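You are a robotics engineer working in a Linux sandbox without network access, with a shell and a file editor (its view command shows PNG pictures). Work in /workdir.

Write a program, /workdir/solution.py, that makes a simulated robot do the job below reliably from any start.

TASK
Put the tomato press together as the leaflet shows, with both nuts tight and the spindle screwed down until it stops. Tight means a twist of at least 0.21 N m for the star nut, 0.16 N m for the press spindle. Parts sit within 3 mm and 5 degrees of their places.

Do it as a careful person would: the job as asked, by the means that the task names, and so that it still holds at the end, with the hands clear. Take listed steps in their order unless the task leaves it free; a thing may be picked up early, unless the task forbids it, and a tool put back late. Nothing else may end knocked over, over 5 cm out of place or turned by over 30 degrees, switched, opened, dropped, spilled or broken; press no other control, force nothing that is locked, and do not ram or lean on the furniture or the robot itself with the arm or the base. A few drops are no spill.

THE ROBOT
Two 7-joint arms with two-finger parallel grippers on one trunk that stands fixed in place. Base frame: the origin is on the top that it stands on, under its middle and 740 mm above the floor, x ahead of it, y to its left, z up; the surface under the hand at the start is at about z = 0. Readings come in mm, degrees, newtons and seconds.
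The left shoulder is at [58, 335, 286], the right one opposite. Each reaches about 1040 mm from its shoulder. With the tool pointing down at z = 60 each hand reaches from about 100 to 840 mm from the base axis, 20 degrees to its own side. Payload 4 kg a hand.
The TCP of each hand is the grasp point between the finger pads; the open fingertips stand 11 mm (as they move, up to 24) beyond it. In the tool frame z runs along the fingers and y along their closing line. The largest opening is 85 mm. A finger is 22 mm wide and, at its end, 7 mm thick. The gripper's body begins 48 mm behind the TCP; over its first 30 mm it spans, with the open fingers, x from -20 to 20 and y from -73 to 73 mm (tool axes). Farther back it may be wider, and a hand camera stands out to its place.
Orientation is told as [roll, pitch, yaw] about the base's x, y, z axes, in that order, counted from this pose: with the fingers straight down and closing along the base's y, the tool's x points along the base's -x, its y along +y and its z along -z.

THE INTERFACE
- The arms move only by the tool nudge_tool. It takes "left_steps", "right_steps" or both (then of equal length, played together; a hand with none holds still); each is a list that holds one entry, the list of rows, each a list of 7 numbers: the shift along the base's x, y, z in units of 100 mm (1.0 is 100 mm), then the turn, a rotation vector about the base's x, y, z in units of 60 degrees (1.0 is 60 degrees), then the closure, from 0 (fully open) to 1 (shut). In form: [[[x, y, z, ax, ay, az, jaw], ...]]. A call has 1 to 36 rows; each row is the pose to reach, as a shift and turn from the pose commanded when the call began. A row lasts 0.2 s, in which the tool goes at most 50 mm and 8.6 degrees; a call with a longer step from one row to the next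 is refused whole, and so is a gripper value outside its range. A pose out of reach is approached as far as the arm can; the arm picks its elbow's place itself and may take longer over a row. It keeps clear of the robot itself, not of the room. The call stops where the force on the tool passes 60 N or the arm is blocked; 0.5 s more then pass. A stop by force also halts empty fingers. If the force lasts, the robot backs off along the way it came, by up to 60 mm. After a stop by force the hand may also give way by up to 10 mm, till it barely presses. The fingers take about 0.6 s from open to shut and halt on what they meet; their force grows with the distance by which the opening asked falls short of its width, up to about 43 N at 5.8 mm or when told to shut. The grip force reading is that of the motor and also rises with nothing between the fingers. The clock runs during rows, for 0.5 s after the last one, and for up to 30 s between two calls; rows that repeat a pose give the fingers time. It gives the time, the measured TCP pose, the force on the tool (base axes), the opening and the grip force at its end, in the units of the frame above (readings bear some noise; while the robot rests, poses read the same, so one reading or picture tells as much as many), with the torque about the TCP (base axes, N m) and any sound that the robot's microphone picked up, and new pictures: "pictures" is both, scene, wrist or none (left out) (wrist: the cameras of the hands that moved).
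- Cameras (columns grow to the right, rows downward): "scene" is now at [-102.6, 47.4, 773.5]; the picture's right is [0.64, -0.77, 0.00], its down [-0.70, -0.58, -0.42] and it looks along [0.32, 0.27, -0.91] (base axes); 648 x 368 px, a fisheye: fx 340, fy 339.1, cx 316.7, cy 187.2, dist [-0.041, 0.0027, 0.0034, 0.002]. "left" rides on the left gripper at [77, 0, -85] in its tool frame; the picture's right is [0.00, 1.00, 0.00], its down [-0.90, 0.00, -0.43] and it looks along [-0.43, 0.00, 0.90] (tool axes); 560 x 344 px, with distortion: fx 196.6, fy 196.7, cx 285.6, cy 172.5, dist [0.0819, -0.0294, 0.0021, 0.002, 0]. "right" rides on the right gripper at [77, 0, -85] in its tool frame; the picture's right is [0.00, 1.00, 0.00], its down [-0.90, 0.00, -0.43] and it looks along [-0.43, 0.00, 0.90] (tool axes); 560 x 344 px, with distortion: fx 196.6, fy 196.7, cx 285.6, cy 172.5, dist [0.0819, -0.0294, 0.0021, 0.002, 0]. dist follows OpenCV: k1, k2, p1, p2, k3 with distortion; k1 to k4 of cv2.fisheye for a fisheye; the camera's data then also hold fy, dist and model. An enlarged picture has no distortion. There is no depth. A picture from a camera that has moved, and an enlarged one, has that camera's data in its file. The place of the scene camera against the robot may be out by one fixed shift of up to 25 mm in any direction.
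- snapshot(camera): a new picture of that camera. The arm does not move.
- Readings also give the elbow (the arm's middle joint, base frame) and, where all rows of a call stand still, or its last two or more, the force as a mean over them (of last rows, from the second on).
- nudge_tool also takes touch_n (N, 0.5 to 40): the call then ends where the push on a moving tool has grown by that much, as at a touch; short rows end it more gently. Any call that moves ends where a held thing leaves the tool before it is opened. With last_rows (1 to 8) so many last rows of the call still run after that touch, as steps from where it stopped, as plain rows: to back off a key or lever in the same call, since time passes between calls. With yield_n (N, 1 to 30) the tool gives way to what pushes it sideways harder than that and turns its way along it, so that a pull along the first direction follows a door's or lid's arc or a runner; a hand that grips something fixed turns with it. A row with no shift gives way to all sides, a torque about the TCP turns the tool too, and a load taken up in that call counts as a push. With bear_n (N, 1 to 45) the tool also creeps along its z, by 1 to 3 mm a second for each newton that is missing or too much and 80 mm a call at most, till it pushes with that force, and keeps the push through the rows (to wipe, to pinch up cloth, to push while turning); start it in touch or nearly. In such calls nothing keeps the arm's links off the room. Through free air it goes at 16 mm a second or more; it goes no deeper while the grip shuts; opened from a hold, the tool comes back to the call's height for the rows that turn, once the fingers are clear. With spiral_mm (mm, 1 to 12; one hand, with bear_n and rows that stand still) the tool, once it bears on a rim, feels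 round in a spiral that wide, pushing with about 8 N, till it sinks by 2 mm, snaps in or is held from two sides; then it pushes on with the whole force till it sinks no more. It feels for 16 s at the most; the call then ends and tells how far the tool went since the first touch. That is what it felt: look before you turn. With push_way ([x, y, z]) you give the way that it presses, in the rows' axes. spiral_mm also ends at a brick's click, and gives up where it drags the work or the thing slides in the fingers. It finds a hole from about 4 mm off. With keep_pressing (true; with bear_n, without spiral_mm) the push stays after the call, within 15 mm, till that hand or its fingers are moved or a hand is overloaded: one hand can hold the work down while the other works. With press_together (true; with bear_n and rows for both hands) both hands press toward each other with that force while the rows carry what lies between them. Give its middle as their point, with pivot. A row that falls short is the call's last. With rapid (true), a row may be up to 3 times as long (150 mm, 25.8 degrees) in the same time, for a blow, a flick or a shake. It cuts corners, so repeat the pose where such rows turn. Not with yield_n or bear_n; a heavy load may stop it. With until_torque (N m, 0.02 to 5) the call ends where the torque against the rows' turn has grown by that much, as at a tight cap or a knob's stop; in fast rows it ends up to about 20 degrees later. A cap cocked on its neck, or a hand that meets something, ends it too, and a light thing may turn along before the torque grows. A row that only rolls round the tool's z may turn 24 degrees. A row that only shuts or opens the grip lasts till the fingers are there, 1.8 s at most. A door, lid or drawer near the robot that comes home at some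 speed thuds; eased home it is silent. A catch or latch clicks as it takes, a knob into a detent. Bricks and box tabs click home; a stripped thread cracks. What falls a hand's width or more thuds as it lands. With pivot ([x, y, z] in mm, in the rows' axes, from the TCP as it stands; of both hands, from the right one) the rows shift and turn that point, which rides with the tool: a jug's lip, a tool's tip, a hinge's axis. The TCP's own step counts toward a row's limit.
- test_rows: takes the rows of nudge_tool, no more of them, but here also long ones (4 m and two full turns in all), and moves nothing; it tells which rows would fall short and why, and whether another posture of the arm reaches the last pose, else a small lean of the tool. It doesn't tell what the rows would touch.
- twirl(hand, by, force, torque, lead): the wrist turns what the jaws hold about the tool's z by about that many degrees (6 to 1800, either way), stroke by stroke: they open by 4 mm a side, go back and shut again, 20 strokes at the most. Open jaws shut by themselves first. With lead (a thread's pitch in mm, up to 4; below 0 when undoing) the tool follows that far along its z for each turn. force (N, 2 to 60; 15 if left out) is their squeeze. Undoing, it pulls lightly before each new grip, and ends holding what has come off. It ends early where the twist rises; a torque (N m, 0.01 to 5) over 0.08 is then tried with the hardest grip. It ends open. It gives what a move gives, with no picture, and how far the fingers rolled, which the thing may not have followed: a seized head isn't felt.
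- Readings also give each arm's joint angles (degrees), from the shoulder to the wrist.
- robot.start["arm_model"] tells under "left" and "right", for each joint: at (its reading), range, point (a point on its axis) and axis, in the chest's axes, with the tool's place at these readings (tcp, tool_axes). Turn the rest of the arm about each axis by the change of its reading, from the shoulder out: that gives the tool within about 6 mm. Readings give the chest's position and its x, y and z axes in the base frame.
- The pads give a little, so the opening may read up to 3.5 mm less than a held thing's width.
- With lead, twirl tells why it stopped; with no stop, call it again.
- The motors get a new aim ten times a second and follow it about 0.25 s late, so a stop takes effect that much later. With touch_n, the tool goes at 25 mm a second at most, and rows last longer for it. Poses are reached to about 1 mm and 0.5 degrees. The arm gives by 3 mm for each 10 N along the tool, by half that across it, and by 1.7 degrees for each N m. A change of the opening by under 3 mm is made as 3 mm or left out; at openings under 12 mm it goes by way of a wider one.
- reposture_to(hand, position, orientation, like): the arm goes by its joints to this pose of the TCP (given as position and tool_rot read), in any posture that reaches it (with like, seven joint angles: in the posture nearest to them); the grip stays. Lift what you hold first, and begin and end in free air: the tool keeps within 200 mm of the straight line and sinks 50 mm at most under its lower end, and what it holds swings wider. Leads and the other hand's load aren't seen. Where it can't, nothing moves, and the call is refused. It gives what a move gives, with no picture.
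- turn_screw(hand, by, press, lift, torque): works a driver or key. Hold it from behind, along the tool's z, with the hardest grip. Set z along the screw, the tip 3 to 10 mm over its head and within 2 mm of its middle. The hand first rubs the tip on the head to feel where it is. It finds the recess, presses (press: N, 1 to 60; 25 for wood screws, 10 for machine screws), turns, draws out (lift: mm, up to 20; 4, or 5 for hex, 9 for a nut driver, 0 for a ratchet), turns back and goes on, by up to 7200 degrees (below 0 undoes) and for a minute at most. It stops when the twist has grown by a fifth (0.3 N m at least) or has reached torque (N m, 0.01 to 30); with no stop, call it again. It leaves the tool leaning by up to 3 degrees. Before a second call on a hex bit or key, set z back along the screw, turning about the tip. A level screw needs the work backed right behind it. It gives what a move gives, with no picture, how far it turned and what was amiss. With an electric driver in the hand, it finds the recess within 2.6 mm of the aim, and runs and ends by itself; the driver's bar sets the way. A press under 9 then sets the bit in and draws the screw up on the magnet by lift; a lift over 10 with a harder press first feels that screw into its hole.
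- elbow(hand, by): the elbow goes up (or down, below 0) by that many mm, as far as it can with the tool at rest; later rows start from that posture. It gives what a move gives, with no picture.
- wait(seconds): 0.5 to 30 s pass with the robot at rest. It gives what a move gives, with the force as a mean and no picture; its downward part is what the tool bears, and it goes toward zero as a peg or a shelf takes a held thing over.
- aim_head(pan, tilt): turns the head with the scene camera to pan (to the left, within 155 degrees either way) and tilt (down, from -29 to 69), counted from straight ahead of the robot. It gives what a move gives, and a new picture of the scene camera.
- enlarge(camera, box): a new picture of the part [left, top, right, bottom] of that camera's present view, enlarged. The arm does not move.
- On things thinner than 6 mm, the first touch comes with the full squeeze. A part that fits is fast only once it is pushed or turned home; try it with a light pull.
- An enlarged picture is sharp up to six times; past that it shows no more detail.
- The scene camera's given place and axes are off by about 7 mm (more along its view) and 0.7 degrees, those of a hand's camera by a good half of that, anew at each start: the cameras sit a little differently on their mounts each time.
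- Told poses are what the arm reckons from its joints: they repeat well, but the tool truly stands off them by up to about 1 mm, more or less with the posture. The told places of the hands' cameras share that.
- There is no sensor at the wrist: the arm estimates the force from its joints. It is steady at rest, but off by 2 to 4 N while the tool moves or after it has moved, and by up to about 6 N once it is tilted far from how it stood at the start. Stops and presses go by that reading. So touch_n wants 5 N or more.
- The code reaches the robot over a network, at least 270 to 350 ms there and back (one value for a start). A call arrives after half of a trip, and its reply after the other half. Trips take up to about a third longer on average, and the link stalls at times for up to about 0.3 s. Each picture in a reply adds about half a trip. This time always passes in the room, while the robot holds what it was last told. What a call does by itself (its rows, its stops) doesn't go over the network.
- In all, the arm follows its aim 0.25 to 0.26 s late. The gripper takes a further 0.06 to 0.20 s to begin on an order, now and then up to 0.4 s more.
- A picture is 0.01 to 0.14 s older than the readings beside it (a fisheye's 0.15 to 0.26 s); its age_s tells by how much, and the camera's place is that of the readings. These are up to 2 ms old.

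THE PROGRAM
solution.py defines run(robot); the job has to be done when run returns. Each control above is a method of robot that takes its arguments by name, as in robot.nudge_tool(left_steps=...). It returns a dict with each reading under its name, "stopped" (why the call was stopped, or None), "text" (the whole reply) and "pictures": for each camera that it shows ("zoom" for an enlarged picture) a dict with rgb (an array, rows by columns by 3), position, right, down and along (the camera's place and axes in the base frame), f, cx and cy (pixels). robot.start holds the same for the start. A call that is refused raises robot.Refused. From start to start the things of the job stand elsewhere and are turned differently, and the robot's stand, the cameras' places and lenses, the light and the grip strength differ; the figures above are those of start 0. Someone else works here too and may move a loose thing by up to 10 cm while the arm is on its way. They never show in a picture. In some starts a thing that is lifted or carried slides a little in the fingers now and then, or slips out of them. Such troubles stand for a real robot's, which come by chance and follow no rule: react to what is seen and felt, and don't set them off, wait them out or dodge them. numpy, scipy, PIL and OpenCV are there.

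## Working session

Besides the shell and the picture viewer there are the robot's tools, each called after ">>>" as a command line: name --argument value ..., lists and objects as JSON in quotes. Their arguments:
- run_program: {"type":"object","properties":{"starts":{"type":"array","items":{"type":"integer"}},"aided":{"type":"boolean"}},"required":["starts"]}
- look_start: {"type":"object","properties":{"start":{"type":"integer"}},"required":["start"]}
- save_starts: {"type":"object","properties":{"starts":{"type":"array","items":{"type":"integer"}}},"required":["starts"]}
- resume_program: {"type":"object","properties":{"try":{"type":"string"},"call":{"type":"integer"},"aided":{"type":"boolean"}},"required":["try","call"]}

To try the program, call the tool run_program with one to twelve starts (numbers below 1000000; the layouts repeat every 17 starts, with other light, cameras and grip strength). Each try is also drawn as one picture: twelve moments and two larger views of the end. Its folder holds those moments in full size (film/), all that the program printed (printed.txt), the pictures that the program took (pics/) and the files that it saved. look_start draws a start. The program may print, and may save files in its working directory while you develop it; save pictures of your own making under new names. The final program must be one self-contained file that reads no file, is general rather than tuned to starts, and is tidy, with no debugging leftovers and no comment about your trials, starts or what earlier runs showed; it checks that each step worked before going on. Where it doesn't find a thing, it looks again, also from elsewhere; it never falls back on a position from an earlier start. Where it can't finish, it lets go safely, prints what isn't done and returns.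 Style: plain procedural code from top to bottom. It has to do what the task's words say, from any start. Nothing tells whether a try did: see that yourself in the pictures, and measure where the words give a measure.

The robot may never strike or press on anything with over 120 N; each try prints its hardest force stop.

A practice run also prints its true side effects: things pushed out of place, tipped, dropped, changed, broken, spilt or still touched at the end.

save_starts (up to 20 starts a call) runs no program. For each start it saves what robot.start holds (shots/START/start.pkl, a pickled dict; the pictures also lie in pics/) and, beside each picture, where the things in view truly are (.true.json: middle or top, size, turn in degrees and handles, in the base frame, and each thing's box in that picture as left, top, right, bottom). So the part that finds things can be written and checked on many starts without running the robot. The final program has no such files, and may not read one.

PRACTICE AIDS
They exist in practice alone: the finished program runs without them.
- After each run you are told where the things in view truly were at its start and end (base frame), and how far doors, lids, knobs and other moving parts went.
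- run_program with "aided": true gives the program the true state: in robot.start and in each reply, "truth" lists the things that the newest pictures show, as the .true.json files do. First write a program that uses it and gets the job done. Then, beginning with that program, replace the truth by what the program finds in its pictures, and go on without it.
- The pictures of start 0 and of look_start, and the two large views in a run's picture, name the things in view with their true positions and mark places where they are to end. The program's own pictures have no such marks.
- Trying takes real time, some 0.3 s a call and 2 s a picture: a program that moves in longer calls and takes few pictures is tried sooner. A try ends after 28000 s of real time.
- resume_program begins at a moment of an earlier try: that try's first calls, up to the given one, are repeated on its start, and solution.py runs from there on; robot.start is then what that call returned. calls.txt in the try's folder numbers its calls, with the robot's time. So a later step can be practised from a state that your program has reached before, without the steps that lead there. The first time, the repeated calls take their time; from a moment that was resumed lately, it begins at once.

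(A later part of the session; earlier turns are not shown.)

```bash
cd /workdir; cat src/a_head.py src/i_plan.py
```

```text
"""Put the tomato press together: plate, thrust block, ten staves, hoop, yoke, two nuts, spindle.

Lengths are in mm and angles in degrees. A pose is a 4x4 matrix in the robot's base frame.
"""
import functools

import cv2
import numpy as np
from scipy.spatial.transform import Rotation

cv2.setNumThreads(1)

S = {}  # everything that the program knows; filled in by run()

X, Y, Z = np.eye(3)
DOWN = np.diag([-1.0, 1.0, -1.0, 1.0])  # the tool with its fingers straight down


# ---------------------------------------------------------------- poses

def shift(x=0.0, y=0.0, z=0.0):
    pose = np.eye(4)
    pose[:3, 3] = x, y, z
    return pose


def turn(axis, degrees):
    return twist(np.r_[0, 0, 0, np.asarray(axis, float) * np.radians(degrees)])


def twist(six):
    """The pose with this shift and this rotation vector (radians)."""
    pose = shift(*six[:3])
    pose[:3, :3] = cv2.Rodrigues(np.array(six[3:], float))[0]
    return pose


def inv(pose):
    return np.linalg.inv(pose)


def apply(pose, points):
    """Points carried by one pose, or by each of a stack of poses."""
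    return points @ np.swapaxes(pose[..., :3, :3], -1, -2) + pose[..., None, :3, 3]


def unit(v):
    return v / np.maximum(np.linalg.norm(v, axis=-1, keepdims=True), 1e-9)


def rotvec(a, b):
    """The turn from pose a to pose b, about the base's axes, in degrees."""
    r = b[..., :3, :3] @ np.swapaxes(a[..., :3, :3], -1, -2)
    sine = np.stack([r[..., 2, 1] - r[..., 1, 2], r[..., 0, 2] - r[..., 2, 0], r[..., 1, 0] - r[..., 0, 1]], -1) / 2
    size = np.arctan2(np.linalg.norm(sine, axis=-1), (np.trace(r, axis1=-2, axis2=-1) - 1) / 2)
    return np.degrees(unit(sine + 2e-9 * Z) * size[..., None])


def distance(a, b):
    return np.linalg.norm(a[..., :3, 3] - b[..., :3, 3], axis=-1)


def angle(a, b):
    return np.linalg.norm(rotvec(a, b), axis=-1)


def lean(pose):
    """How far the pose's z axis is from plumb, up or down."""
    return np.degrees(np.arccos(np.minimum(np.abs(pose[..., 2, 2]), 1)))


def tilt_of(pose):
    """How far the pose's z axis is from straight up."""
    return np.degrees(np.arccos(np.clip(pose[..., 2, 2], -1, 1)))


def heading(v):
    return np.degrees(np.arctan2(v[..., 1], v[..., 0]))


def wrap(degrees):
    return (degrees + 180) % 360 - 180


def grid(*axes):
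    return np.stack(np.meshgrid(*axes, indexing='ij'), -1).reshape(-1, len(axes)).astype(float)


def span(low, high, step):
    return np.linspace(low, high, int(np.ceil((high - low) / step)) + 1)


def ring(radius, z=0.0, corners=32, phase=0.0):
    a = np.radians(phase + np.arange(corners) * 360 / corners)
    return np.c_[radius * np.cos(a), radius * np.sin(a), np.full(corners, float(z))]



# ---------------------------------------------------------------- choosing grips and places

# a grip may mount a thing, stand it up, only carry it, or only press on it to drag it
FINAL, TURNING, CARRYING, DRAGGING = 1, 2, 3, 4
APPROACH = 40.0
TWIRL_ROLL = 85.0


def grips_at(point, up, closing, leans, width, rank, cost=0.0):
    """Grips from the side 'up' whose pads reach down to the point, leaning about the closing line."""
    found = []
    for side, a in grid([1, -1], leans):
        along = turn(closing, a)[:3, :3] @ -up
        pose = shift(*(point + up * (8 * np.cos(np.radians(a)) + 11 * abs(np.sin(np.radians(a)))) - along * (fingertip(width) - 8)))
        pose[:3, :3] = np.c_[np.cross(side * closing, along), side * closing, along]
        found.append(dict(pose=pose, hold=pose, width=width, rank=rank, cost=cost + (a / 50) ** 2))
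    return found


def stave_grips():
    grips = []
    for end, face in grid([1, -1], [1, -1]):
        for place, cost in ((34, 0.0), (18, 0.3)):
            for up, closing, depth, width in ((Y, X, -3.8, 32), (X, Y, -9, 10)):
                point = depth * face * up + end * place * Z
                toward = np.cross(face * up, end * Z) @ closing
                grips += grips_at(point, face * up, closing, toward * np.array([33, 44, 55]), width, TURNING, cost - 0.5)
                grips += grips_at(point, face * up, closing, toward * np.array([-30, -15, 0, 18]), width, CARRYING, 0.5 - cost)
    for end in (1, -1):
        for place, closing, width in ((0, Z, 36), (0, X, 2), (25, Z, 2), (-25, Z, 2), (25, X, 2), (-25, X, 2)):
            grips += grips_at(np.array([0, 6 * end, place]), end * Y, closing, [0, 25, -25, 45, -45], width, DRAGGING, abs(place) / 25 - width / 60)
        grips += grips_at(28 * end * Z, end * Z, Y, [0, 15, -15], 10, FINAL)
        grips += grips_at(28 * end * Z, end * Z, Y, [35, -35], 10, CARRYING)
        grips += grips_at(28 * end * Z, end * Z, X, [0, 20, -20, 40, -40], 32, CARRYING)
    return grips


def yoke_grips():
    """A skew grip rolls the yoke flat against the pads, so it then holds it like the level one."""
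    grips = []
    for side in (1, -1):
        grips += grips_at(np.array([30 * side, 0, 38]), Z, Y, [0, 15, -15], 22.6, FINAL)
        grips += grips_at(np.array([115 * side, 0, 1.2]), Z, X, [56, -56, 63, -63], 70, TURNING)
        for x in (30, 62):
            level = grips_at(np.array([x * side, 0, 38]), Z, Y, [0, 20, -20, 40, -40], 22.6, CARRYING, x / 30)
            grips += level + [dict(grip, pose=shift(0, 0, 48) @ turn(X, a) @ shift(0, 0, -48) @ grip['pose'], width=26, cost=grip['cost'] + abs(a) / 6)
                              for grip in level for a in (12, -12, 21, -21)]
    return grips


def round_grips(kind, closing):
    """The grips on a round part with this closing line."""
    if kind == 'hoop':
        return [grip for side in (1, -1) for leans, rank in (([0], FINAL), ([25, -25], CARRYING))
                for grip in grips_at(64.7 * side * closing + 4 * Z, Z, closing, leans, 19.5, rank)]
    # how deep the pads reach, from the top (1) or from the bottom (-1), with which leans, and the width there
    table = dict(plate=[(24, 1, [0, 20], 32, FINAL), (24, 1, [40], 32, CARRYING), (24, 1, [65, 75], 32, TURNING)],
                 block=[(16, 1, [0, 20], 40, FINAL), (10, 1, [40, 52], 40, TURNING), (35, -1, [40, 52, 75], 40, CARRYING)],
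                 nut=[(10, 1, [0], 29, FINAL), (6, 1, [15], 29, CARRYING), (3, 1, [30, 45], 29, TURNING), (21, -1, [45, 75], 29, CARRYING)],
                 spindle=[(56, 1, [0], 53, FINAL), (72, -1, [50, 60], 53, TURNING)])
    return [grip for height, side, leans, width, rank in table[kind]
            for grip in grips_at(height * Z, side * Z, closing, sorted({*leans, *np.negative(leans)}), width, rank)]


@functools.cache
def grips_on(kind):
    """All grips on a kind of part. A grip's pose is that of the tool in the part's frame as it closes, its hold that afterward."""
    if kind in ('stave', 'yoke'):
        return stave_grips() if kind == 'stave' else yoke_grips()
    grips = [grip for closing in ring(1.0, 0, 24)[:12] for grip in round_grips(kind, closing)]
    if kind == 'spindle':
        up = turn(X, -LYING)[:3, 2]
        level = (grips_at(64.4 * Z - 8 * up, up, X, [-40, -20, 0, 20, 40], 53, CARRYING)
                 + grips_at(33 * Z - 9 * up, up, X, [-40, -20, 0, 20, 40], 12, CARRYING, 1))
        grips += [dict(grip, pose=turn(Z, a) @ grip['pose'], hold=turn(Z, a) @ grip['pose'], cost=grip['cost'] + abs(a) / 25)
                  for grip in level for a in (0, 24, -24)]
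    return grips


def hand_costs(hand, tools, opening, skip):
    """What it costs to bring the hand to each of these poses along its fingers; 999 where it can't be."""
    costs = np.full(len(tools), 999.0)
    index = np.flatnonzero((tools[:, 2, 2] < -0.25) & (apply(tools, grid([-11, 11], [-opening / 2, opening / 2], [fingertip(opening)]))[..., 2].min(1) > -1.5))
    room = np.full(len(index), 30.0)
    for back in (0, APPROACH):
        if len(index):
            room = np.minimum(room, hand_room(hand, tools[index] @ shift(0, 0, -back), opening, skip) - back / 10)
            index, room = index[room > 0.5], room[room > 0.5]
    if len(index):
        poses = np.vstack([tools[index], shift(0, 0, APPROACH) @ tools[index], tools[index] @ shift(0, 0, -APPROACH)])
        reach = postures(hand, poses)[1].reshape(3, -1).max(0)
        costs[index] = reach + 2 * np.maximum(0, 1 - room / 14) ** 2
    failures = sum(np.exp(-(distance(tools, tool) / 70) ** 2 - (angle(tools, tool) / 35) ** 2) for tool in S['shunned'])
    return np.where(failures > 1.9, 999, costs + 3 * failures)


def usable_grips(hand, thing, pose, rank):
    """The grips of this rank that the hand can take on the thing at this pose, the cheapest first."""
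    spin = turn(Z, heading(pose[2, :3]) - 90 if thing['kind'] in ROUND and lean(pose) > 10 else 0)
    grips = [dict(grip, pose=spin @ grip['pose'], hold=spin @ grip['hold']) for grip in grips_on(thing['kind']) if grip['rank'] == rank]
    skews = [abs(pose[2, :3] @ grip['pose'][:3, 1]) for grip in grips]
    found = []
    for spare, most in [(0, 0.42)] if rank == DRAGGING else [(11, 0.42), (6, 0.8 if pose is thing['pose'] and thing.get('fallen') else 0.42)]:
        for width in {grip['width'] for grip, skew in zip(grips, skews) if skew < most}:
            some = [grip for grip, skew in zip(grips, skews) if skew < most and grip['width'] == width]
            costs = hand_costs(hand, pose @ np.array([grip['pose'] for grip in some]), width + spare, [thing])
            found += [dict(grip, opening=width + spare, cost=grip['cost'] + cost) for grip, cost in zip(some, costs) if cost < 99]
        if found:
            break
    return sorted(found, key=lambda grip: grip['cost'])


def way_out(hand, thing, grip):
    """Shifts that free a gripped thing: straight up, or first out from under what is above it. None if there are none."""
    pose = thing['pose']
    ways = ring(1.0, 0, 8, heading(pose[:3, 2]))[[0, 4, 2, 6, 1, 3, 5, 7]]
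    tight = min(load_room(hand, thing, pose[None])[0], 0) - 1.0
    for slide in [np.zeros(3), *(25 * ways), *(50 * ways[:2]), *(80 * ways[:2])]:
        corners = [slide + 1.5 * Z, slide + APPROACH * Z]
        steps = [corners[0] * part for part in span(0, 1, 0.2)] + [corners[0] + z * Z for z in span(0, APPROACH, 6)]
        poses = np.array([shift(*step) @ pose for step in steps])
        if (load_room(hand, thing, poses).min() > tight and hand_room(hand, poses @ grip['pose'], grip['width'], [thing]).min() > 0
                and postures(hand, poses[-1:] @ grip['pose'])[1][0] < 99):
            return corners if slide.any() else corners[1:]
    return None


def roll_costs(hand, start, tools):
    """A price on long ways and long turns of the wrist."""
    first, lasts = to_polar(hand, start), to_polar(hand, tools)
    return np.abs(lasts[:, 5] - first[5]) / 400 + distance(start, tools) / 700


def wound_back(hand, kind, place, roll=TWIRL_ROLL):
    """The tool plumb over this place, low around a threaded part, and rolled so that it has room to screw it in."""
    bearing, reach = to_polar(hand, shift(*place) @ DOWN)[:2]
    width = grips_on(kind)[0]['width']
    return from_polar(hand, [[bearing, reach, THREADS[kind]['tips'] + fingertip(width), 0, 0, roll]])[0]


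def seat_costs(hand, kind, hold, width, seats, skip):
    """What it costs the hand to set a part, so held, on each of these seats in the press."""
    tools = press_pose() @ seats @ hold
    costs = hand_costs(hand, tools, width + 6, skip)
    if kind in THREADS:
        strokes = np.array([wound_back(hand, kind, (press_pose() @ seats[0])[:3, 3], roll) for roll in (TWIRL_ROLL, -TWIRL_ROLL)])
        costs += postures(hand, strokes)[1].max() + np.abs(to_polar(hand, tools)[:, 5] - TWIRL_ROLL) / 100
    return costs


def best_seat(hand, thing, grip, start, seats):
    """Of the seats in the press, the cheapest for a thing held by this grip, and its cost."""
    costs = seat_costs(hand, thing['kind'], grip['hold'], grip['width'], seats, [thing]) + roll_costs(hand, start, press_pose() @ seats @ grip['hold'])
    return seats[costs.argmin()], costs.min()


def make_task(kind, seats):
    """What a step's plans work toward: the seats, the hand that is to mount the part, and what each of its holds costs there."""
    holds = {hold_key(grip): grip for grip in grips_on(kind) if grip['rank'] == FINAL}
    tasks = []
    for hand, extra in (('left', 0), ('right', 4)):
        costs = {key: seat_costs(hand, kind, grip['hold'], grip['width'], seats, loose(kind)).min() for key, grip in holds.items()}
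        tasks.append(dict(seats=seats, fitter=hand, costs=costs, cost=extra + min(costs[key] + holds[key]['cost'] for key in holds)))
        if tasks[0]['cost'] < 4:
            break
    return min(tasks, key=lambda task: task['cost'])


def hold_key(grip):
    """What a grip has in common with those that differ only by a turn about the part's own axis."""
    return tuple(np.round(grip['hold'][2], 1))


def free_spots(hand, thing):
    """Bare places on the table near this arm and well away from the trunk, and the room around each."""
    spots = np.r_[arm_foot(hand), 0] + np.vstack([ring(r, 0, int(r / 5.5)) for r in span(230, 680, 35)])
    spots = spots[on_table(spots, 70) & (np.linalg.norm(spots, axis=1) > 280) & (SIDE[hand] * spots[:, 1] > -130)]
    room = np.min([room_at(spots + z * Z, [thing], 110) for z in (4, 45, 100)], 0)
    return spots, np.minimum(room, clutter_room(spots))


def next_cost(thing, pose, rank, task):
    """What it would cost the mounting hand to go on from this pose of a thing with a grip of this rank."""
    grips = usable_grips(task['fitter'], thing, pose, rank)
    return min((grip['cost'] + (task['costs'][hold_key(grip)] if rank == FINAL and task['costs'] else 0) for grip in grips), default=999)


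def best_spot(hand, thing, grip, start, rank, task):
    """A free place to set a thing down so that the mounting hand then has a grip of this rank: the pose and its cost."""
    kind, radius, hold = thing['kind'], SHAPES[thing['kind']]['radius'], grip['hold']
    side = dict(spindle=LYING, yoke=86, plate=129).get(kind, 90)
    tilts = [side, -side] if rank == TURNING or kind == 'spindle' else [0, 180] if kind == 'stave' else [0]
    axis = unit(hold[:3, 1] * [1, 1, 0]) if kind in ROUND else np.eye(3)[np.abs(hold[:3, 1]).argmax()]
    rests = np.array([resting(kind, turn(Z, yaw) @ turn(axis, tilt)) for yaw, tilt in grid(span(0, 340, 20), tilts)])
    rests = rests[((rests @ hold)[:, 2, 2] < -0.25)]
    spots, room = free_spots(task['fitter'], thing)
    spots, room = spots[room > min(radius, 45)], room[room > min(radius, 45)]
    if not len(rests) or not len(spots):
        return None, 999
    poses = np.tile(rests, (len(spots), 1, 1))
    poses[:, :3, 3] += np.repeat(spots, len(rests), 0)
    costs = roll_costs(hand, start, poses @ hold) + distance(poses, press_pose()) / 700 + np.repeat(1 - room / 110, len(rests)) * 2
    # an arm has the most freedom at middling distances, with its fingers leaning outward farther out and inward nearer
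    polar = to_polar(hand, poses @ hold)
    costs += (polar[:, 5] / 170) ** 4 + ((polar[:, 1] - 450 + 4 * polar[:, 4]) / 250) ** 2
    costs += ((np.linalg.norm(poses[:, :2, 3] - arm_foot(task['fitter']), axis=1) - 430) / 250) ** 2
    order, found = costs.argsort()[:1500], []
    for batch in np.array_split(order, max(1, len(order) // 100)):
        corners = apply(poses[batch], SHAPES[kind]['corners'])
        batch = batch[on_table(corners, 25).all(1) & (clutter_room(corners).min(1) > 12) & (load_room(hand, thing, poses[batch]) > 12)]
        total = costs[batch] + hand_costs(hand, poses[batch] @ hold, grip['opening'], [thing])
        found += [(total[n] + next_cost(thing, poses[batch[n]], rank, task), batch[n]) for n in total.argsort()[:4] if total[n] < 99]
        if sum(cost < 99 for cost, _ in found) > 2:
            break
    cost, best = min(found, default=(999, 0))
    return (poses[best] if cost < 99 else None), cost


def right_way_up(thing):
    """Whether a part lies so that one grip may take it and mount it."""
    if thing['kind'] == 'stave':
        return lean(thing['pose']) < 45
    return tilt_of(thing['pose']) < (110 if thing['kind'] == 'spindle' else 30)


def plan_move(hand, thing, task):
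    """How to take a thing a step toward the task's seats, or with none just elsewhere.

    The plan has a grip and an aim: the rank of grip that the thing is set down for, or None if it is mounted.
    """
    aims = [(FINAL, TURNING), (TURNING, TURNING), (TURNING, CARRYING), (FINAL, CARRYING)]
    if right_way_up(thing):
        aims = [(None, FINAL)] * (hand == task['fitter'] and bool(task['costs'])) + [(FINAL, FINAL), (FINAL, CARRYING), (FINAL, TURNING)]
    for aim, rank in aims:
        plans = []
        grips = [grip for grip in usable_grips(hand, thing, thing['pose'], rank) if aim or task['costs'][hold_key(grip)] < 99]
        for grip in grips[:12 if aim else None]:
            if plans and (len(plans) >= (1 if aim else 4) or grip['cost'] > plans[0]['cost']):
                break
            shifts, tool = way_out(hand, thing, grip), thing['pose'] @ grip['pose']
            if shifts is not None:
                cost = (best_spot(hand, thing, grip, tool, aim, task) if aim else best_seat(hand, thing, grip, tool, task['seats']))[1]
                cost += grip['cost'] + roll_costs(hand, tool_pose(hand), tool[None])[0] + 0.5 * len(shifts)
                plans += [dict(hand=hand, thing=thing, grip=grip, aim=aim, task=task, cost=cost)] * int(cost < 99)
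        if plans:
            return min(plans, key=lambda plan: plan['cost'])
    return None


def plan_drag(hand, thing, task):
    """How to drag a lying stave to where the fingers have room beside it."""
    pose = thing['pose']
    grips = usable_grips(hand, thing, pose, DRAGGING)[:6]
    if not grips:
        return None
    slides = np.vstack([ring(length, 0, 16) for length in (20, 40, 70, 110)])
    paths = np.array([[shift(*part * slide) @ pose for part in span(0, 1, 1 / 12)] for slide in slides])
    room = load_room(hand, thing, paths.reshape(-1, 4, 4)).reshape(len(slides), -1)
    farther = np.linalg.norm(paths[:, -1, :2, 3] - arm_foot(hand), axis=1) - np.linalg.norm(pose[:2, 3] - arm_foot(hand))
    costs = farther / 50 + np.linalg.norm(slides, axis=1) / 60 - room[:, -1] / 10
    free = np.flatnonzero((room.min(1) > min(room[0, 0], 3) - 1) & on_table(paths[:, -1, :3, 3], 45))
    plans = []
    for n in sorted(free, key=lambda n: costs[n]):
        grip = next((grip for grip in grips if hand_costs(hand, paths[n, ::3] @ grip['pose'], grip['opening'], [thing]).max() < 99), None)
        if grip:
            then = usable_grips(hand, thing, paths[n, -1], TURNING) or usable_grips(hand, thing, paths[n, -1], CARRYING)
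            cost = costs[n] + grip['cost'] + (then[0]['cost'] + (then[0]['rank'] == CARRYING) if then else 9)
            plans.append(dict(hand=hand, thing=thing, grip=grip, aim=DRAGGING, task=task, slide=slides[n], cost=cost))
    return min(plans, key=lambda plan: plan['cost'], default=None)


def plan_clearing(hand, thing, task):
    """How to take away another part that keeps the hand from this one."""
    for other in neighbours(thing):
        if other['kind'] in TOPPLED and other['kind'] != thing['kind'] and 'seat' not in other:
            forget(other)
            helps = plan_move(hand, thing, task)
            S['things'].append(other)
            plan = helps and plan_move(hand, other, dict(task, fitter='left', costs=None))
            if plan:
                return plan
    return None


def plan_shift(kind, seats):
    """How to slide the press, by one of its ears, the shortest way to where a hand reaches these seats."""
    base = things('base')[0]
    pose, press, plans = base['pose'], [base] + S['seated'], []
    grips = [grip for side in (1, -1) for grip in grips_at(np.array([side * POST, 0, 1.5]), Z, Y, side * np.array([45, 55, 65]), 44.8, DRAGGING)]
    holds = np.array([grip['pose'] for grip in grips])
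    reach = {hand: hand_costs(hand, pose @ holds, 58, []) + [grip['cost'] for grip in grips] for hand in SIDE}
    for length in (46, 80, 120):
        for slide in ring(length, 0, 16):
            path = np.array([shift(*part * slide) @ pose for part in (0.25, 0.5, 0.75, 1)])
            points = apply(path, thing_points('base'))
            if on_table(points, 10).all() and min(room_at(points, press).min(), clutter_room(points).min()) > 2:
                move_press(path[-1])
                cost = make_task(kind, seats)['cost']
                for hand in SIDE if cost < 99 else ():
                    costs = reach[hand] + np.max([hand_costs(hand, step @ holds, 58, press) for step in path[1::2]], 0)
                    plans += [dict(hand=hand, grip=grips[costs.argmin()], slide=slide, cost=4 * cost + costs.min())] * int(costs.min() < 99)
                move_press(pose)
        if plans:
            return min(plans, key=lambda plan: plan['cost'])
    return None
```

```bash
cd /workdir; cat src/j_handle.py src/k_job.py
```

```text
# ---------------------------------------------------------------- taking and setting down

def box_round(thing, margin):
    low, high, _ = bounds(thing)
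    return grid(*zip(low - margin * (X + Y), high + margin * (X + Y)))


def examine(hand, thing, margin):
    """Look at a thing and at what is around it. Returns whether it is still there."""
    notice([look(hand, box_round(thing, margin))], thing, thing['kind'] if thing.get('fallen') else None)
    return known(thing)


def feel(hand, goal, newtons=8, via=None):
    """Go slowly to the goal, or till the hand meets something. Returns how far short it ended."""
    start = tool_pose(hand)
    play(hand, line(start, goal, 5) if via is None else line(start, via, 5, 3) + line(via, goal, 5), touch_n=newtons)
    log('  feel', (S['read']['stopped'] or '')[:17], (tool_pose(hand) - goal)[:3, 3], force(hand))  #dev
    return distance(tool_pose(hand), goal)


def draw_back(hand, length=APPROACH):
    play(hand, line(tool_pose(hand), tool_pose(hand) @ shift(0, 0, -length), 20))


def approach(plan):
    """Look at a thing from above and from near by, and end with the hand before it. Returns the plan as it is then, or None."""
    hand, thing = plan['hand'], plan['thing']
    for height, margin in ((SAFE_HEIGHT, 110), (0, 20), (0, None)):
        tool = thing['pose'] @ plan['grip']['pose']
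        near = tool @ shift(0, 0, -APPROACH)
        aim_jaws(hand, plan['grip']['opening'])
        if (distance(tool_pose(hand), near) > 6 or angle(tool_pose(hand), near) > 6) and not go_over(hand, tool, height, APPROACH):
            S['shunned'].append(tool)
            return None
        if margin:
            if not examine(hand, thing, margin):
                return None
            plan = plan_move(hand, thing, plan['task']) or plan['aim'] == DRAGGING and plan_drag(hand, thing, plan['task'])
            if not plan:
                return None
    return plan


def drag(plan):
    """Press the fingertips on a thing and draw it over the table."""
    hand, thing = plan['hand'], plan['thing']
    tool = thing['pose'] @ plan['grip']['pose']
    log(' drag', middle_of(thing), plan['slide'], 'lean', lean(tool), 'open', plan['grip']['opening'], check(thing))  #dev
    if feel(hand, shift(0, 0, -1) @ tool, via=tool @ shift(0, 0, 6 - APPROACH)) < 4:
        start = tool_pose(hand)
        play(hand, [start] * 4 + line(start, shift(*plan['slide']) @ start, 6), bear_n=9, push_way=[0, 0, -1])
        log('  dragged', (tool_pose(hand) - start)[:3, 3], force(hand), S['read']['stopped'])  #dev
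        thing.update(pose=shift(*(tool_pose(hand) - start)[:2, 3]) @ thing['pose'], blur=3.0)
    S['shunned'].append(tool)
    draw_back(hand)
    examine(hand, thing, 80)


def pick(plan):
    """Grip a thing and lift it. Returns whether the hand holds it."""
    hand, thing, grip = plan['hand'], plan['thing'], plan['grip']
    tool, shifts = thing['pose'] @ grip['pose'], way_out(hand, thing, grip)
    log(' pick', thing['kind'], hand, middle_of(thing), 'aim', plan['aim'], 'lean', lean(tool), 'open', grip['opening'], check(thing))  #dev
    if feel(hand, tool, via=tool @ shift(0, 0, 6 - APPROACH)) < 3:
        set_jaws(hand, 0)
        log('  gap', gap(hand), force(hand), (tool_pose(hand) - tool)[:3, 3])  #dev
        if -5 < gap(hand) - grip['width'] < 3:
            thing.update(hand=hand, grip=inv(grip['hold']), width=gap(hand), origin=thing['pose'], fallen=False)
            S['held'][hand] = thing
            corners = [tool_pose(hand)] + [shift(*step) @ tool for step in shifts]
            play(hand, [pose for a, b in zip(corners[:-1], corners[1:]) for pose in line(a, b, 14)])
            log('  lifted', gap(hand), force(hand), S['read']['left_wrist_torque'])  #dev
            return still_held(hand)
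        set_jaws(hand, max(grip['opening'], gap(hand) + 6))
    S['shunned'].append(tool)
    draw_back(hand)
    return False


def lose(hand, thing):
    """Note that a part has fallen near the hand and has to be found anew."""
    log('  lost', thing['kind'], gap(hand))  #dev
    forget(thing)
    S['dropped'].append((hand, thing['kind'], tool_pose(hand)[:3, 3]))


def still_held(hand):
    """Whether the load is still between the fingers."""
    if S['held'][hand] and gap(hand) < 2.5:
        lose(hand, S['held'][hand])
        S['held'][hand] = None
    return S['held'][hand] is not None


def fit_load(thing, view):
    """The pose of a thing that may have slid or turned between the pads, and how well the view bears it out."""
    kind, shape, tool = thing['kind'], SHAPES[thing['kind']], view['tool']
    slides = grid(span(-12, 12, 1), [0], span(-8, 17, 1))
    pitches = [0] if kind == 'nut' else span(-20, 20, 1 if shape['radius'] > 60 else 2)  # a nut is too short to show how it leans
    turns = grid(pitches, span(-8, 8, 2) if kind == 'spindle' else [0], span(-21, 21, 7) if kind == 'stave' and thing['width'] > 20 else [0])
    turned = [tool @ turn(Y, pitch) @ turn(X, roll) @ thing['grip'] @ turn(Z, spin) for pitch, roll, spin in turns]
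    scores = np.array([edge_scores(shape, pose, slides @ tool[:3, :3].T, view, 1 / grain(view, tool[:3, 3]), 200)[0] for pose in turned])
    scores -= 0.004 * (np.linalg.norm(slides, axis=1) + np.linalg.norm(turns, axis=1)[:, None])
    best = {len(turned) // 2, *np.argsort(-scores.max(1))[:5]}
    guesses = [tool @ thing['grip']] + [shift(*tool[:3, :3] @ slides[scores[n].argmax()]) @ turned[n] for n in best]
    slack = [1, 0.4, 1] + [0 if kind == 'nut' else 1] * 3
    fits = [fit(shape, guess, [view], slack, reaches=(2, 1.4, 1.0, 0.6, 0.4), frame=inv(guess) @ tool) for guess in guesses]
    return max(fits, key=lambda each: each[1] - 0.008 * (angle(each[0], guesses[0]) + distance(each[0], guesses[0])))


def check_load(hand):
    """See how the load sits between the fingers. Returns whether it is there."""
    if not still_held(hand):
        return False
    thing = S['held'][hand]
    corners = apply(thing['grip'], SHAPES[thing['kind']]['corners'])
    view = look(hand, apply(tool_pose(hand), np.vstack([corners + [x, 0, z] for x, z in grid([-13, 13], [-10, 18])])))
    pose, support = fit_load(thing, view)
    change = inv(view['tool']) @ pose @ inv(thing['grip'])  #dev
    log('  load', thing['kind'], change[:3, 3], rotvec(np.eye(4), change), 'support', '%.2f' % support, check(dict(thing, pose=pose)))  #dev
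    if support > 0.4:
        thing['grip'] = inv(view['tool']) @ pose
    return True


def let_go(hand, spare):
    """Open the fingers by this much and draw them off the load."""
    thing = S['held'][hand]
    thing.update(pose=tool_pose(hand) @ thing['grip'], hand=None, blur=1.0)
    S['held'][hand] = None
    set_jaws(hand, max(thing['width'] + spare, gap(hand)))
    draw_back(hand)


def carry_over(hand, pose, height):
    """Carry the load to above this pose of it and see how it sits in the hand. Returns whether it got there."""
    tool = pose @ inv(S['held'][hand]['grip'])
    if go_over(hand, tool, height):
        return check_load(hand)
    if still_held(hand):
        S['shunned'].append(tool)
    return False


def lower(hand, pose):
    """Set the load down at this pose, if the way there is clear and the place is still free."""
    thing = S['held'][hand]
    if not carry_over(hand, pose, SAFE_HEIGHT):
        return
    notice([look(hand)])
    if (pose is thing['origin'] or load_room(hand, thing, pose[None])[0] > 5) and carry_over(hand, pose, 18):
        tool = pose @ inv(thing['grip'])
        play(hand, line(tool_pose(hand), shift(0, 0, 8) @ tool, 10), touch_n=12)
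        feel(hand, shift(0, 0, -1.5) @ tool, 6)
        if still_held(hand):
            let_go(hand, 12)
            thing.update(pose=pose, fallen=not right_way_up(dict(thing, pose=pose)) and thing['kind'] != 'stave')


def set_down(plan):
    """Put the load on a free place from which it can be taken better; or else back where it was, or else straight down."""
    hand, thing = plan['hand'], plan['thing']
    for attempt in range(6):
        if still_held(hand):
            grip = dict(plan['grip'], hold=inv(thing['grip']))
            task = plan['task'] if plan['aim'] and attempt < 3 else dict(plan['task'], costs=None)
            pose = best_spot(hand, thing, grip, tool_pose(hand), plan['aim'] or FINAL, task)[0] if things('base') else None
            lower(hand, thing['origin'] if pose is None or attempt == 5 else pose)
    if thing['pose'] is thing['origin']:
        S['shunned'] += [thing['origin'] @ plan['grip']['pose']] * 2
    if still_held(hand):
        feel(hand, shift(0, 0, -lowest(hand, tool_pose(hand))) @ tool_pose(hand))
        let_go(hand, 12)
        lose(hand, thing)


# ---------------------------------------------------------------- mounting

def press_top():
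    return max(bounds(thing)[1][2] for thing in things('base') + S['seated'])


def locate_press(hand, seat):
    """Fit the base closely to a new picture that shows this seat, too. Returns whether it is where it was thought."""
    base = things('base')[0]
    marks = np.vstack([ring(95, 32, 12), grid([-POST - 12, POST + 12], [0], [14, 112]), seat[:3, 3] + grid(*[[-20, 20]] * 3)])
    view = look(hand, apply(base['pose'], marks))
    pose, support = fit(SHAPES['base'], shift(0, 0, -base['pose'][2, 3]) @ base['pose'], [view], [3, 3, 1, 0, 0, 2],
                        blocks_of(neighbours(base)), (5, 3, 2, 1.2, 0.8, 0.6))
    log('  base', (pose - base['pose'])[:3, 3], rotvec(base['pose'], pose), pose[2, 3], 'support', '%.2f' % support, check(dict(base, pose=pose)))  #dev
    if support > 0.45:
        sort_colours(view)
        base['blur'] = 0.1
        move_press(spout_first(pose, [view]))
    else:
        notice([look(hand)], base)
    return support > 0.45


def shift_press(plan):
    """Take the press by an ear and slide it over the table."""
    hand, grip = plan['hand'], plan['grip']
    aim_jaws(hand, 58)
    for height in (press_top(), 0):
        if not go_over(hand, press_pose() @ grip['pose'], height, APPROACH) or not locate_press(hand, np.eye(4)):
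            return
    tool = press_pose() @ grip['pose']
    log(' shift', plan['slide'], hand, lean(tool))  #dev
    if feel(hand, tool, via=tool @ shift(0, 0, 6 - APPROACH)) < 3:
        set_jaws(hand, 0)
        start = tool_pose(hand)
        log('  gap', gap(hand), force(hand))  #dev
        if abs(gap(hand) - grip['width']) < 4:
            play(hand, line(start, shift(*plan['slide']) @ start, 4))
            log('  shifted', (tool_pose(hand) - start)[:3, 3], force(hand))  #dev
            move_press(shift(*(tool_pose(hand) - start)[:2, 3]) @ press_pose())
        set_jaws(hand, 58)
    draw_back(hand)
    locate_press(hand, np.eye(4))


def height_over(hand, seat):
    """How far the load is above its seat."""
    return (inv(press_pose()) @ tool_pose(hand) @ S['held'][hand]['grip'])[2, 3] - seat[2, 3]


def bring_over(hand, seat):
    """Carry the load to just above where it meets the press, by way of a look at both. Returns whether it is there."""
    thing = S['held'][hand]
    for _ in range(3):
        if not things('base') or not carry_over(hand, press_pose() @ seat, press_top() + 14):
            return False
        if locate_press(hand, seat):
            tool = press_pose() @ seat @ inv(thing['grip'])
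            play(hand, line(tool_pose(hand), shift(0, 0, tool_pose(hand)[2, 3] - tool[2, 3]) @ tool, 10))
            return feel(hand, shift(0, 0, ENTRY[thing['kind']] + 7) @ tool) < 3
    return False


def push_home(hand, seat):
    """Lower the load onto its seat; if it catches, feel round for it or try a little aside. Returns whether it went in."""
    thing = S['held'][hand]
    kind, entry = thing['kind'], ENTRY[thing['kind']]
    caught = max(2.5, 0.4 * entry)
    for aside in np.vstack([np.zeros(3), ring(2, 0, 4)[[1, 3, 0, 2]]]):
        if not check_load(hand) or not locate_press(hand, seat):
            return False
        tool = press_pose() @ seat @ shift(*aside) @ inv(thing['grip'])
        play(hand, line(tool_pose(hand), shift(0, 0, entry + 5) @ tool, 10))
        feel(hand, shift(0, 0, -18 if kind == 'spindle' else -6) @ tool)
        log('  seat height', height_over(hand, seat))  #dev
        # feeling round would swing a stave between the pads
        if still_held(hand) and height_over(hand, seat) > caught and kind != 'stave':
            play(hand, [tool_pose(hand)] * 3, bear_n=10, spiral_mm=4, push_way=[0, 0, -1])
            log('  spiral', S['read']['stopped'], (inv(press_pose()) @ tool_pose(hand) @ thing['grip'])[:3, 3] - seat[:3, 3])  #dev
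        if still_held(hand) and height_over(hand, seat) > 2.5:
            feel(hand, shift(0, 0, -7 - height_over(hand, seat)) @ tool_pose(hand), 12)
        if not still_held(hand):
            return False
        if height_over(hand, seat) < caught:
            return True
        play(hand, line(tool_pose(hand), shift(0, 0, entry + 7 - height_over(hand, seat)) @ tool_pose(hand), 8))
    return False


def tighten(hand, thing, seat):
    """Screw down what is between the fingers. Returns whether it stopped, twice running, at the twist that makes it tight."""
    thread, stops = THREADS[thing['kind']], 0
    for n in range(9):
        stopped = command('twirl', hand=hand, by=720 if n else 360, force=20, torque=thread['torque'], lead=thread['pitch']) or ''
        log('  twirl', S['read']['text'][S['read']['text'].find('fingers rolled'):], (inv(press_pose()) @ tool_pose(hand))[:3, 3] - seat[:3, 3] * [1, 1, 0], joints(hand), check(dict(thing, pose=press_pose() @ seat)))  #dev
        stops = stops + 1 if 'torque asked' in stopped else 0
        if stops == 2 or 'nothing' in stopped:
            break
        # the wrist strays over many strokes, so the open fingers go back to the thread's axis
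        aim_jaws(hand, max(thing['width'] + 10, gap(hand)))
        play(hand, line(tool_pose(hand), wound_back(hand, thing['kind'], (press_pose() @ seat)[:3, 3])), touch_n=12)
    return stops == 2


def inspect(hand, thing):
    """Where a new picture shows a part that should be on its seat, and how well it bears that out."""
    view = look(hand, box_round(dict(thing, pose=shift(0, 0, 8) @ thing['pose']), 25))
    slack = [0.7, 0.7, 3, 1, 1, 1] if thing['kind'] in THREADS else [3, 3, 3, 2, 2, 2]
    fits = [fit(SHAPES[thing['kind']], shift(0, 0, up) @ thing['pose'], [view], slack, blocks_of(neighbours(thing))) for up in (0, 5, 10, 16, 23)]
    return max(fits, key=lambda each: each[1] - 0.006 * distance(each[0], thing['pose']))


def mount(plan):
    """Put the load on its seat in the press. Returns whether it is there."""
    hand, thing = plan['hand'], plan['thing']
    kind, tight = thing['kind'], False
    seat, cost = best_seat(hand, thing, plan['grip'], tool_pose(hand), plan['task']['seats'])
    if cost > 99 or not bring_over(hand, seat) or not push_home(hand, seat):
        return False
    if kind in THREADS:
        tight = tighten(hand, thing, seat)
        seat = shift(0, 0, THREADS[kind]['end'] - seat[2, 3]) @ seat
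    let_go(hand, 8)
    thing['pose'] = press_pose() @ seat
    pose, support = inspect(hand, thing)
    off = middle_of(dict(thing, pose=pose)) - middle_of(thing)
    astray = support > 0.5 and (np.linalg.norm(off[:2]) > 4 or off[2] > 5.5 or lean(pose) > 5)
    log('  sits', off, lean(pose), 'support', '%.2f' % support, 'ASTRAY' * int(astray), check(thing))  #dev
    if tight or support > 0.28 and not astray:
        thing.update(seat=seat, slack=kind in THREADS and (astray or not tight))
        S['seated'].append(thing)
        follow_base()
    elif astray:
        thing.update(pose=pose, fallen=True)
    else:
        lose(hand, thing)
    return 'seat' in thing


# ---------------------------------------------------------------- the job

LOOKOUT_HEIGHT = 430.0
# for each hand, the lookouts round its arm's foot: bearing, distance and the fingers' lean
LOOKOUTS = dict(right=[(-5, 380, -20), (35, 380, -10), (72, 380, -5)],
                left=[(88, 430, -25), (70, 260, 0), (48, 430, -25), (8, 380, -15), (-35, 360, -5), (-62, 300, 5)])
PARKED = dict(right=(-30, 270), left=(60, 330))
JOB = [('plate', 0), ('block', 0)] + [('stave', n) for n in range(10)] + [('hoop', 0), ('yoke', 0), ('nut', 0), ('nut', 1), ('spindle', 0)]


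def lookout(hand, bearing, reach, tilt=0):
    return from_polar(hand, [[bearing, reach, LOOKOUT_HEIGHT, 0, tilt, 0]])[0]


def park(hand):
    travel(hand, lookout(hand, *PARKED[hand]))
    note_rest(hand)


def use(hand):
    """Get the other arm out of this one's way."""
    if S['active'] != hand:
        park(S['active'])
        S['active'] = hand


def survey():
    """Views of the whole table from both hands."""
    views = []
    for hand in ('right', 'left'):
        aim_jaws(hand, 0)
        for spot in LOOKOUTS[hand]:
            if travel(hand, lookout(hand, *spot)):
                views.append(look(hand))
        if hand == 'right':
            park(hand)
    return views


def begin(robot):
    """Learn where the cameras sit, raise the hands, and find the room and all that is on the table."""
    S.update(robot=robot, read=robot.start, arm=robot.start['arm_model'], chest=np.array(robot.start['chest position']),
             held=dict(left=None, right=None), jaw=dict(left=0.0, right=0.0), rods=dict(left=[], right=[]), active='left',
             seated=[], dropped=[], shunned=[], table={}, spout=np.zeros(3), clutter=np.full((MAP_SIZE, MAP_SIZE), 99, np.float32))
    S['things'] = [dict(kind='trunk', pose=np.eye(4))] + [dict(kind='column', arm=hand, pose=shift(*arm_foot(hand))) for hand in SIDE]
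    S['camera'] = {hand: inv(tool_pose(hand)) @ camera_pose(robot.start['pictures'][hand]) for hand in SIDE}
    for hand in SIDE:
        S['camera'][hand] = true_camera(hand, robot.enlarge(camera=hand, box=[135, 150, 435, 334])['pictures']['zoom'])[0]
        aim_jaws(hand, 0)
        polar = to_polar(hand, tool_pose(hand))
        play(hand, line(tool_pose(hand), from_polar(hand, [[polar[0], min(polar[1], 400), LOOKOUT_HEIGHT, *polar[3:]]])[0]))
    views = survey()
    learn_table_tone(views)
    for view in views:
        sort_colours(view)
    S['things'].append(find_room(views))
    S['things'] += find_leaflets(views)
    notice(views)
    map_clutter(views)


def has_new(kind, before):
    return any(all(thing is not old for old in before) for thing in loose(kind))


def hunt(hand, kind, place):
    """Look for a part that fell near this place, from several sides."""
    before = loose(kind)
    bearing, reach = to_polar(hand, shift(*place) @ DOWN)[:2]
    aim_jaws(hand, 0)
    for roll, height, margin in ((0, 230, 130), (110, 230, 130), (-110, 230, 200), (0, 330, 330)):
        out = np.clip(reach, 290, 720 - height / 2)
        tool = from_polar(hand, [[bearing, out, height, 0, np.clip((out - reach) / 3, -35, 25), roll]])[0]
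        if postures(hand, tool[None])[1][0] < 99 and travel(hand, tool):
            notice([look(hand, place * [1, 1, 0] + grid([-margin, margin], [-margin, margin], [0, 60]))], fallen=kind)
            if has_new(kind, before):
                return


def search(kind, fallen):
    """Look over the table again, in more detail, till another thing of this kind shows; it may have fallen over."""
    before = loose(kind)
    for thing in before:
        thing['blur'] = 9.0
    for hand in SIDE:
        for spot in sorted(LOOKOUTS[hand], key=lambda spot: distance(lookout(hand, *spot), tool_pose(hand))):
            use(hand)
            aim_jaws(hand, 0)
            if travel(hand, lookout(hand, *spot)):
                whole = look(hand)
                quarters = [look(hand, ground(whole, corner + grid([0, 230], [0, 135]))) for corner in grid([70, 260], [10, 110])]
                notice([whole] + quarters)
                for view in quarters if fallen and not has_new(kind, before) else []:
                    notice([view], fallen=kind)
                if has_new(kind, before):
                    return


def better_hand(thing, task):
    """The hand to try first: the right one for what the trunk shields from the left, the mounting one for what is ready for it."""
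    x, y, _ = middle_of(thing)
    return 'right' if x < 90 and y < 0 else task['fitter'] if right_way_up(thing) else 'left'


def choose(kind, task):
    """The plan for the handiest thing of this kind: first one that has fallen, then one that stands, then the nearest."""
    order = sorted(loose(kind), key=lambda thing: (not thing.get('fallen'), not right_way_up(thing),
                                                   np.linalg.norm(middle_of(thing)[:2] - arm_foot('left')) - 10 * middle_of(thing)[2]))
    choices = [(better_hand(thing, task), thing) for thing in order]
    choices += [(OTHER_HAND[hand], thing) for hand, thing in choices]
    plans = (planner(hand, thing, task) for planner in (plan_move, plan_clearing, plan_drag) for hand, thing in choices)
    return next(filter(None, plans), None)


def carry_out(plan):
    """Make the planned move with a part. Returns whether that has mounted it."""
    use(plan['hand'])
    plan = approach(plan)
    if plan and plan['aim'] == DRAGGING:
        drag(plan)
    elif plan and pick(plan):
        if not plan['aim'] and mount(plan):
            return True
        set_down(plan)
    return False


def do_step(kind, place):
    """Bring a part of this kind to its place in the press. Returns whether it sits there."""
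    seats, setbacks = seats_for(kind, place), 0
    S['shunned'] = []
    for _ in range(30):
        while S['dropped']:
            hunt(*S['dropped'].pop())
        task = make_task(kind, seats) if things('base') else None
        log(' task', task and task['fitter'], task and task['cost'])  #dev
        plan = task and task['cost'] < 99 and choose(kind, task)
        if plan:
            if carry_out(plan):
                return True
            continue
        setbacks += 1
        if setbacks > 4:
            break
        shunned, S['shunned'] = S['shunned'], []
        if not task:
            search('base', False)
        elif task['cost'] < 99:
            search(kind, setbacks > 1)
        elif not shunned:
            plan = plan_shift(kind, seats)
            if plan:
                use(plan['hand'])
                shift_press(plan)
    return False


def run(robot):
    begin(robot)
    for done, (kind, place) in enumerate(JOB):
        log('STEP', kind, place)  #dev
        if not do_step(kind, place):
            print('Not done, so not in the press:', ', '.join(kind for kind, _ in JOB[done:]))
            break
    park(S['active'])
    for thing in S['seated']:
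        if thing['slack']:
            print('Not done: the %s is on its thread, but not surely tight.' % thing['kind'])
```

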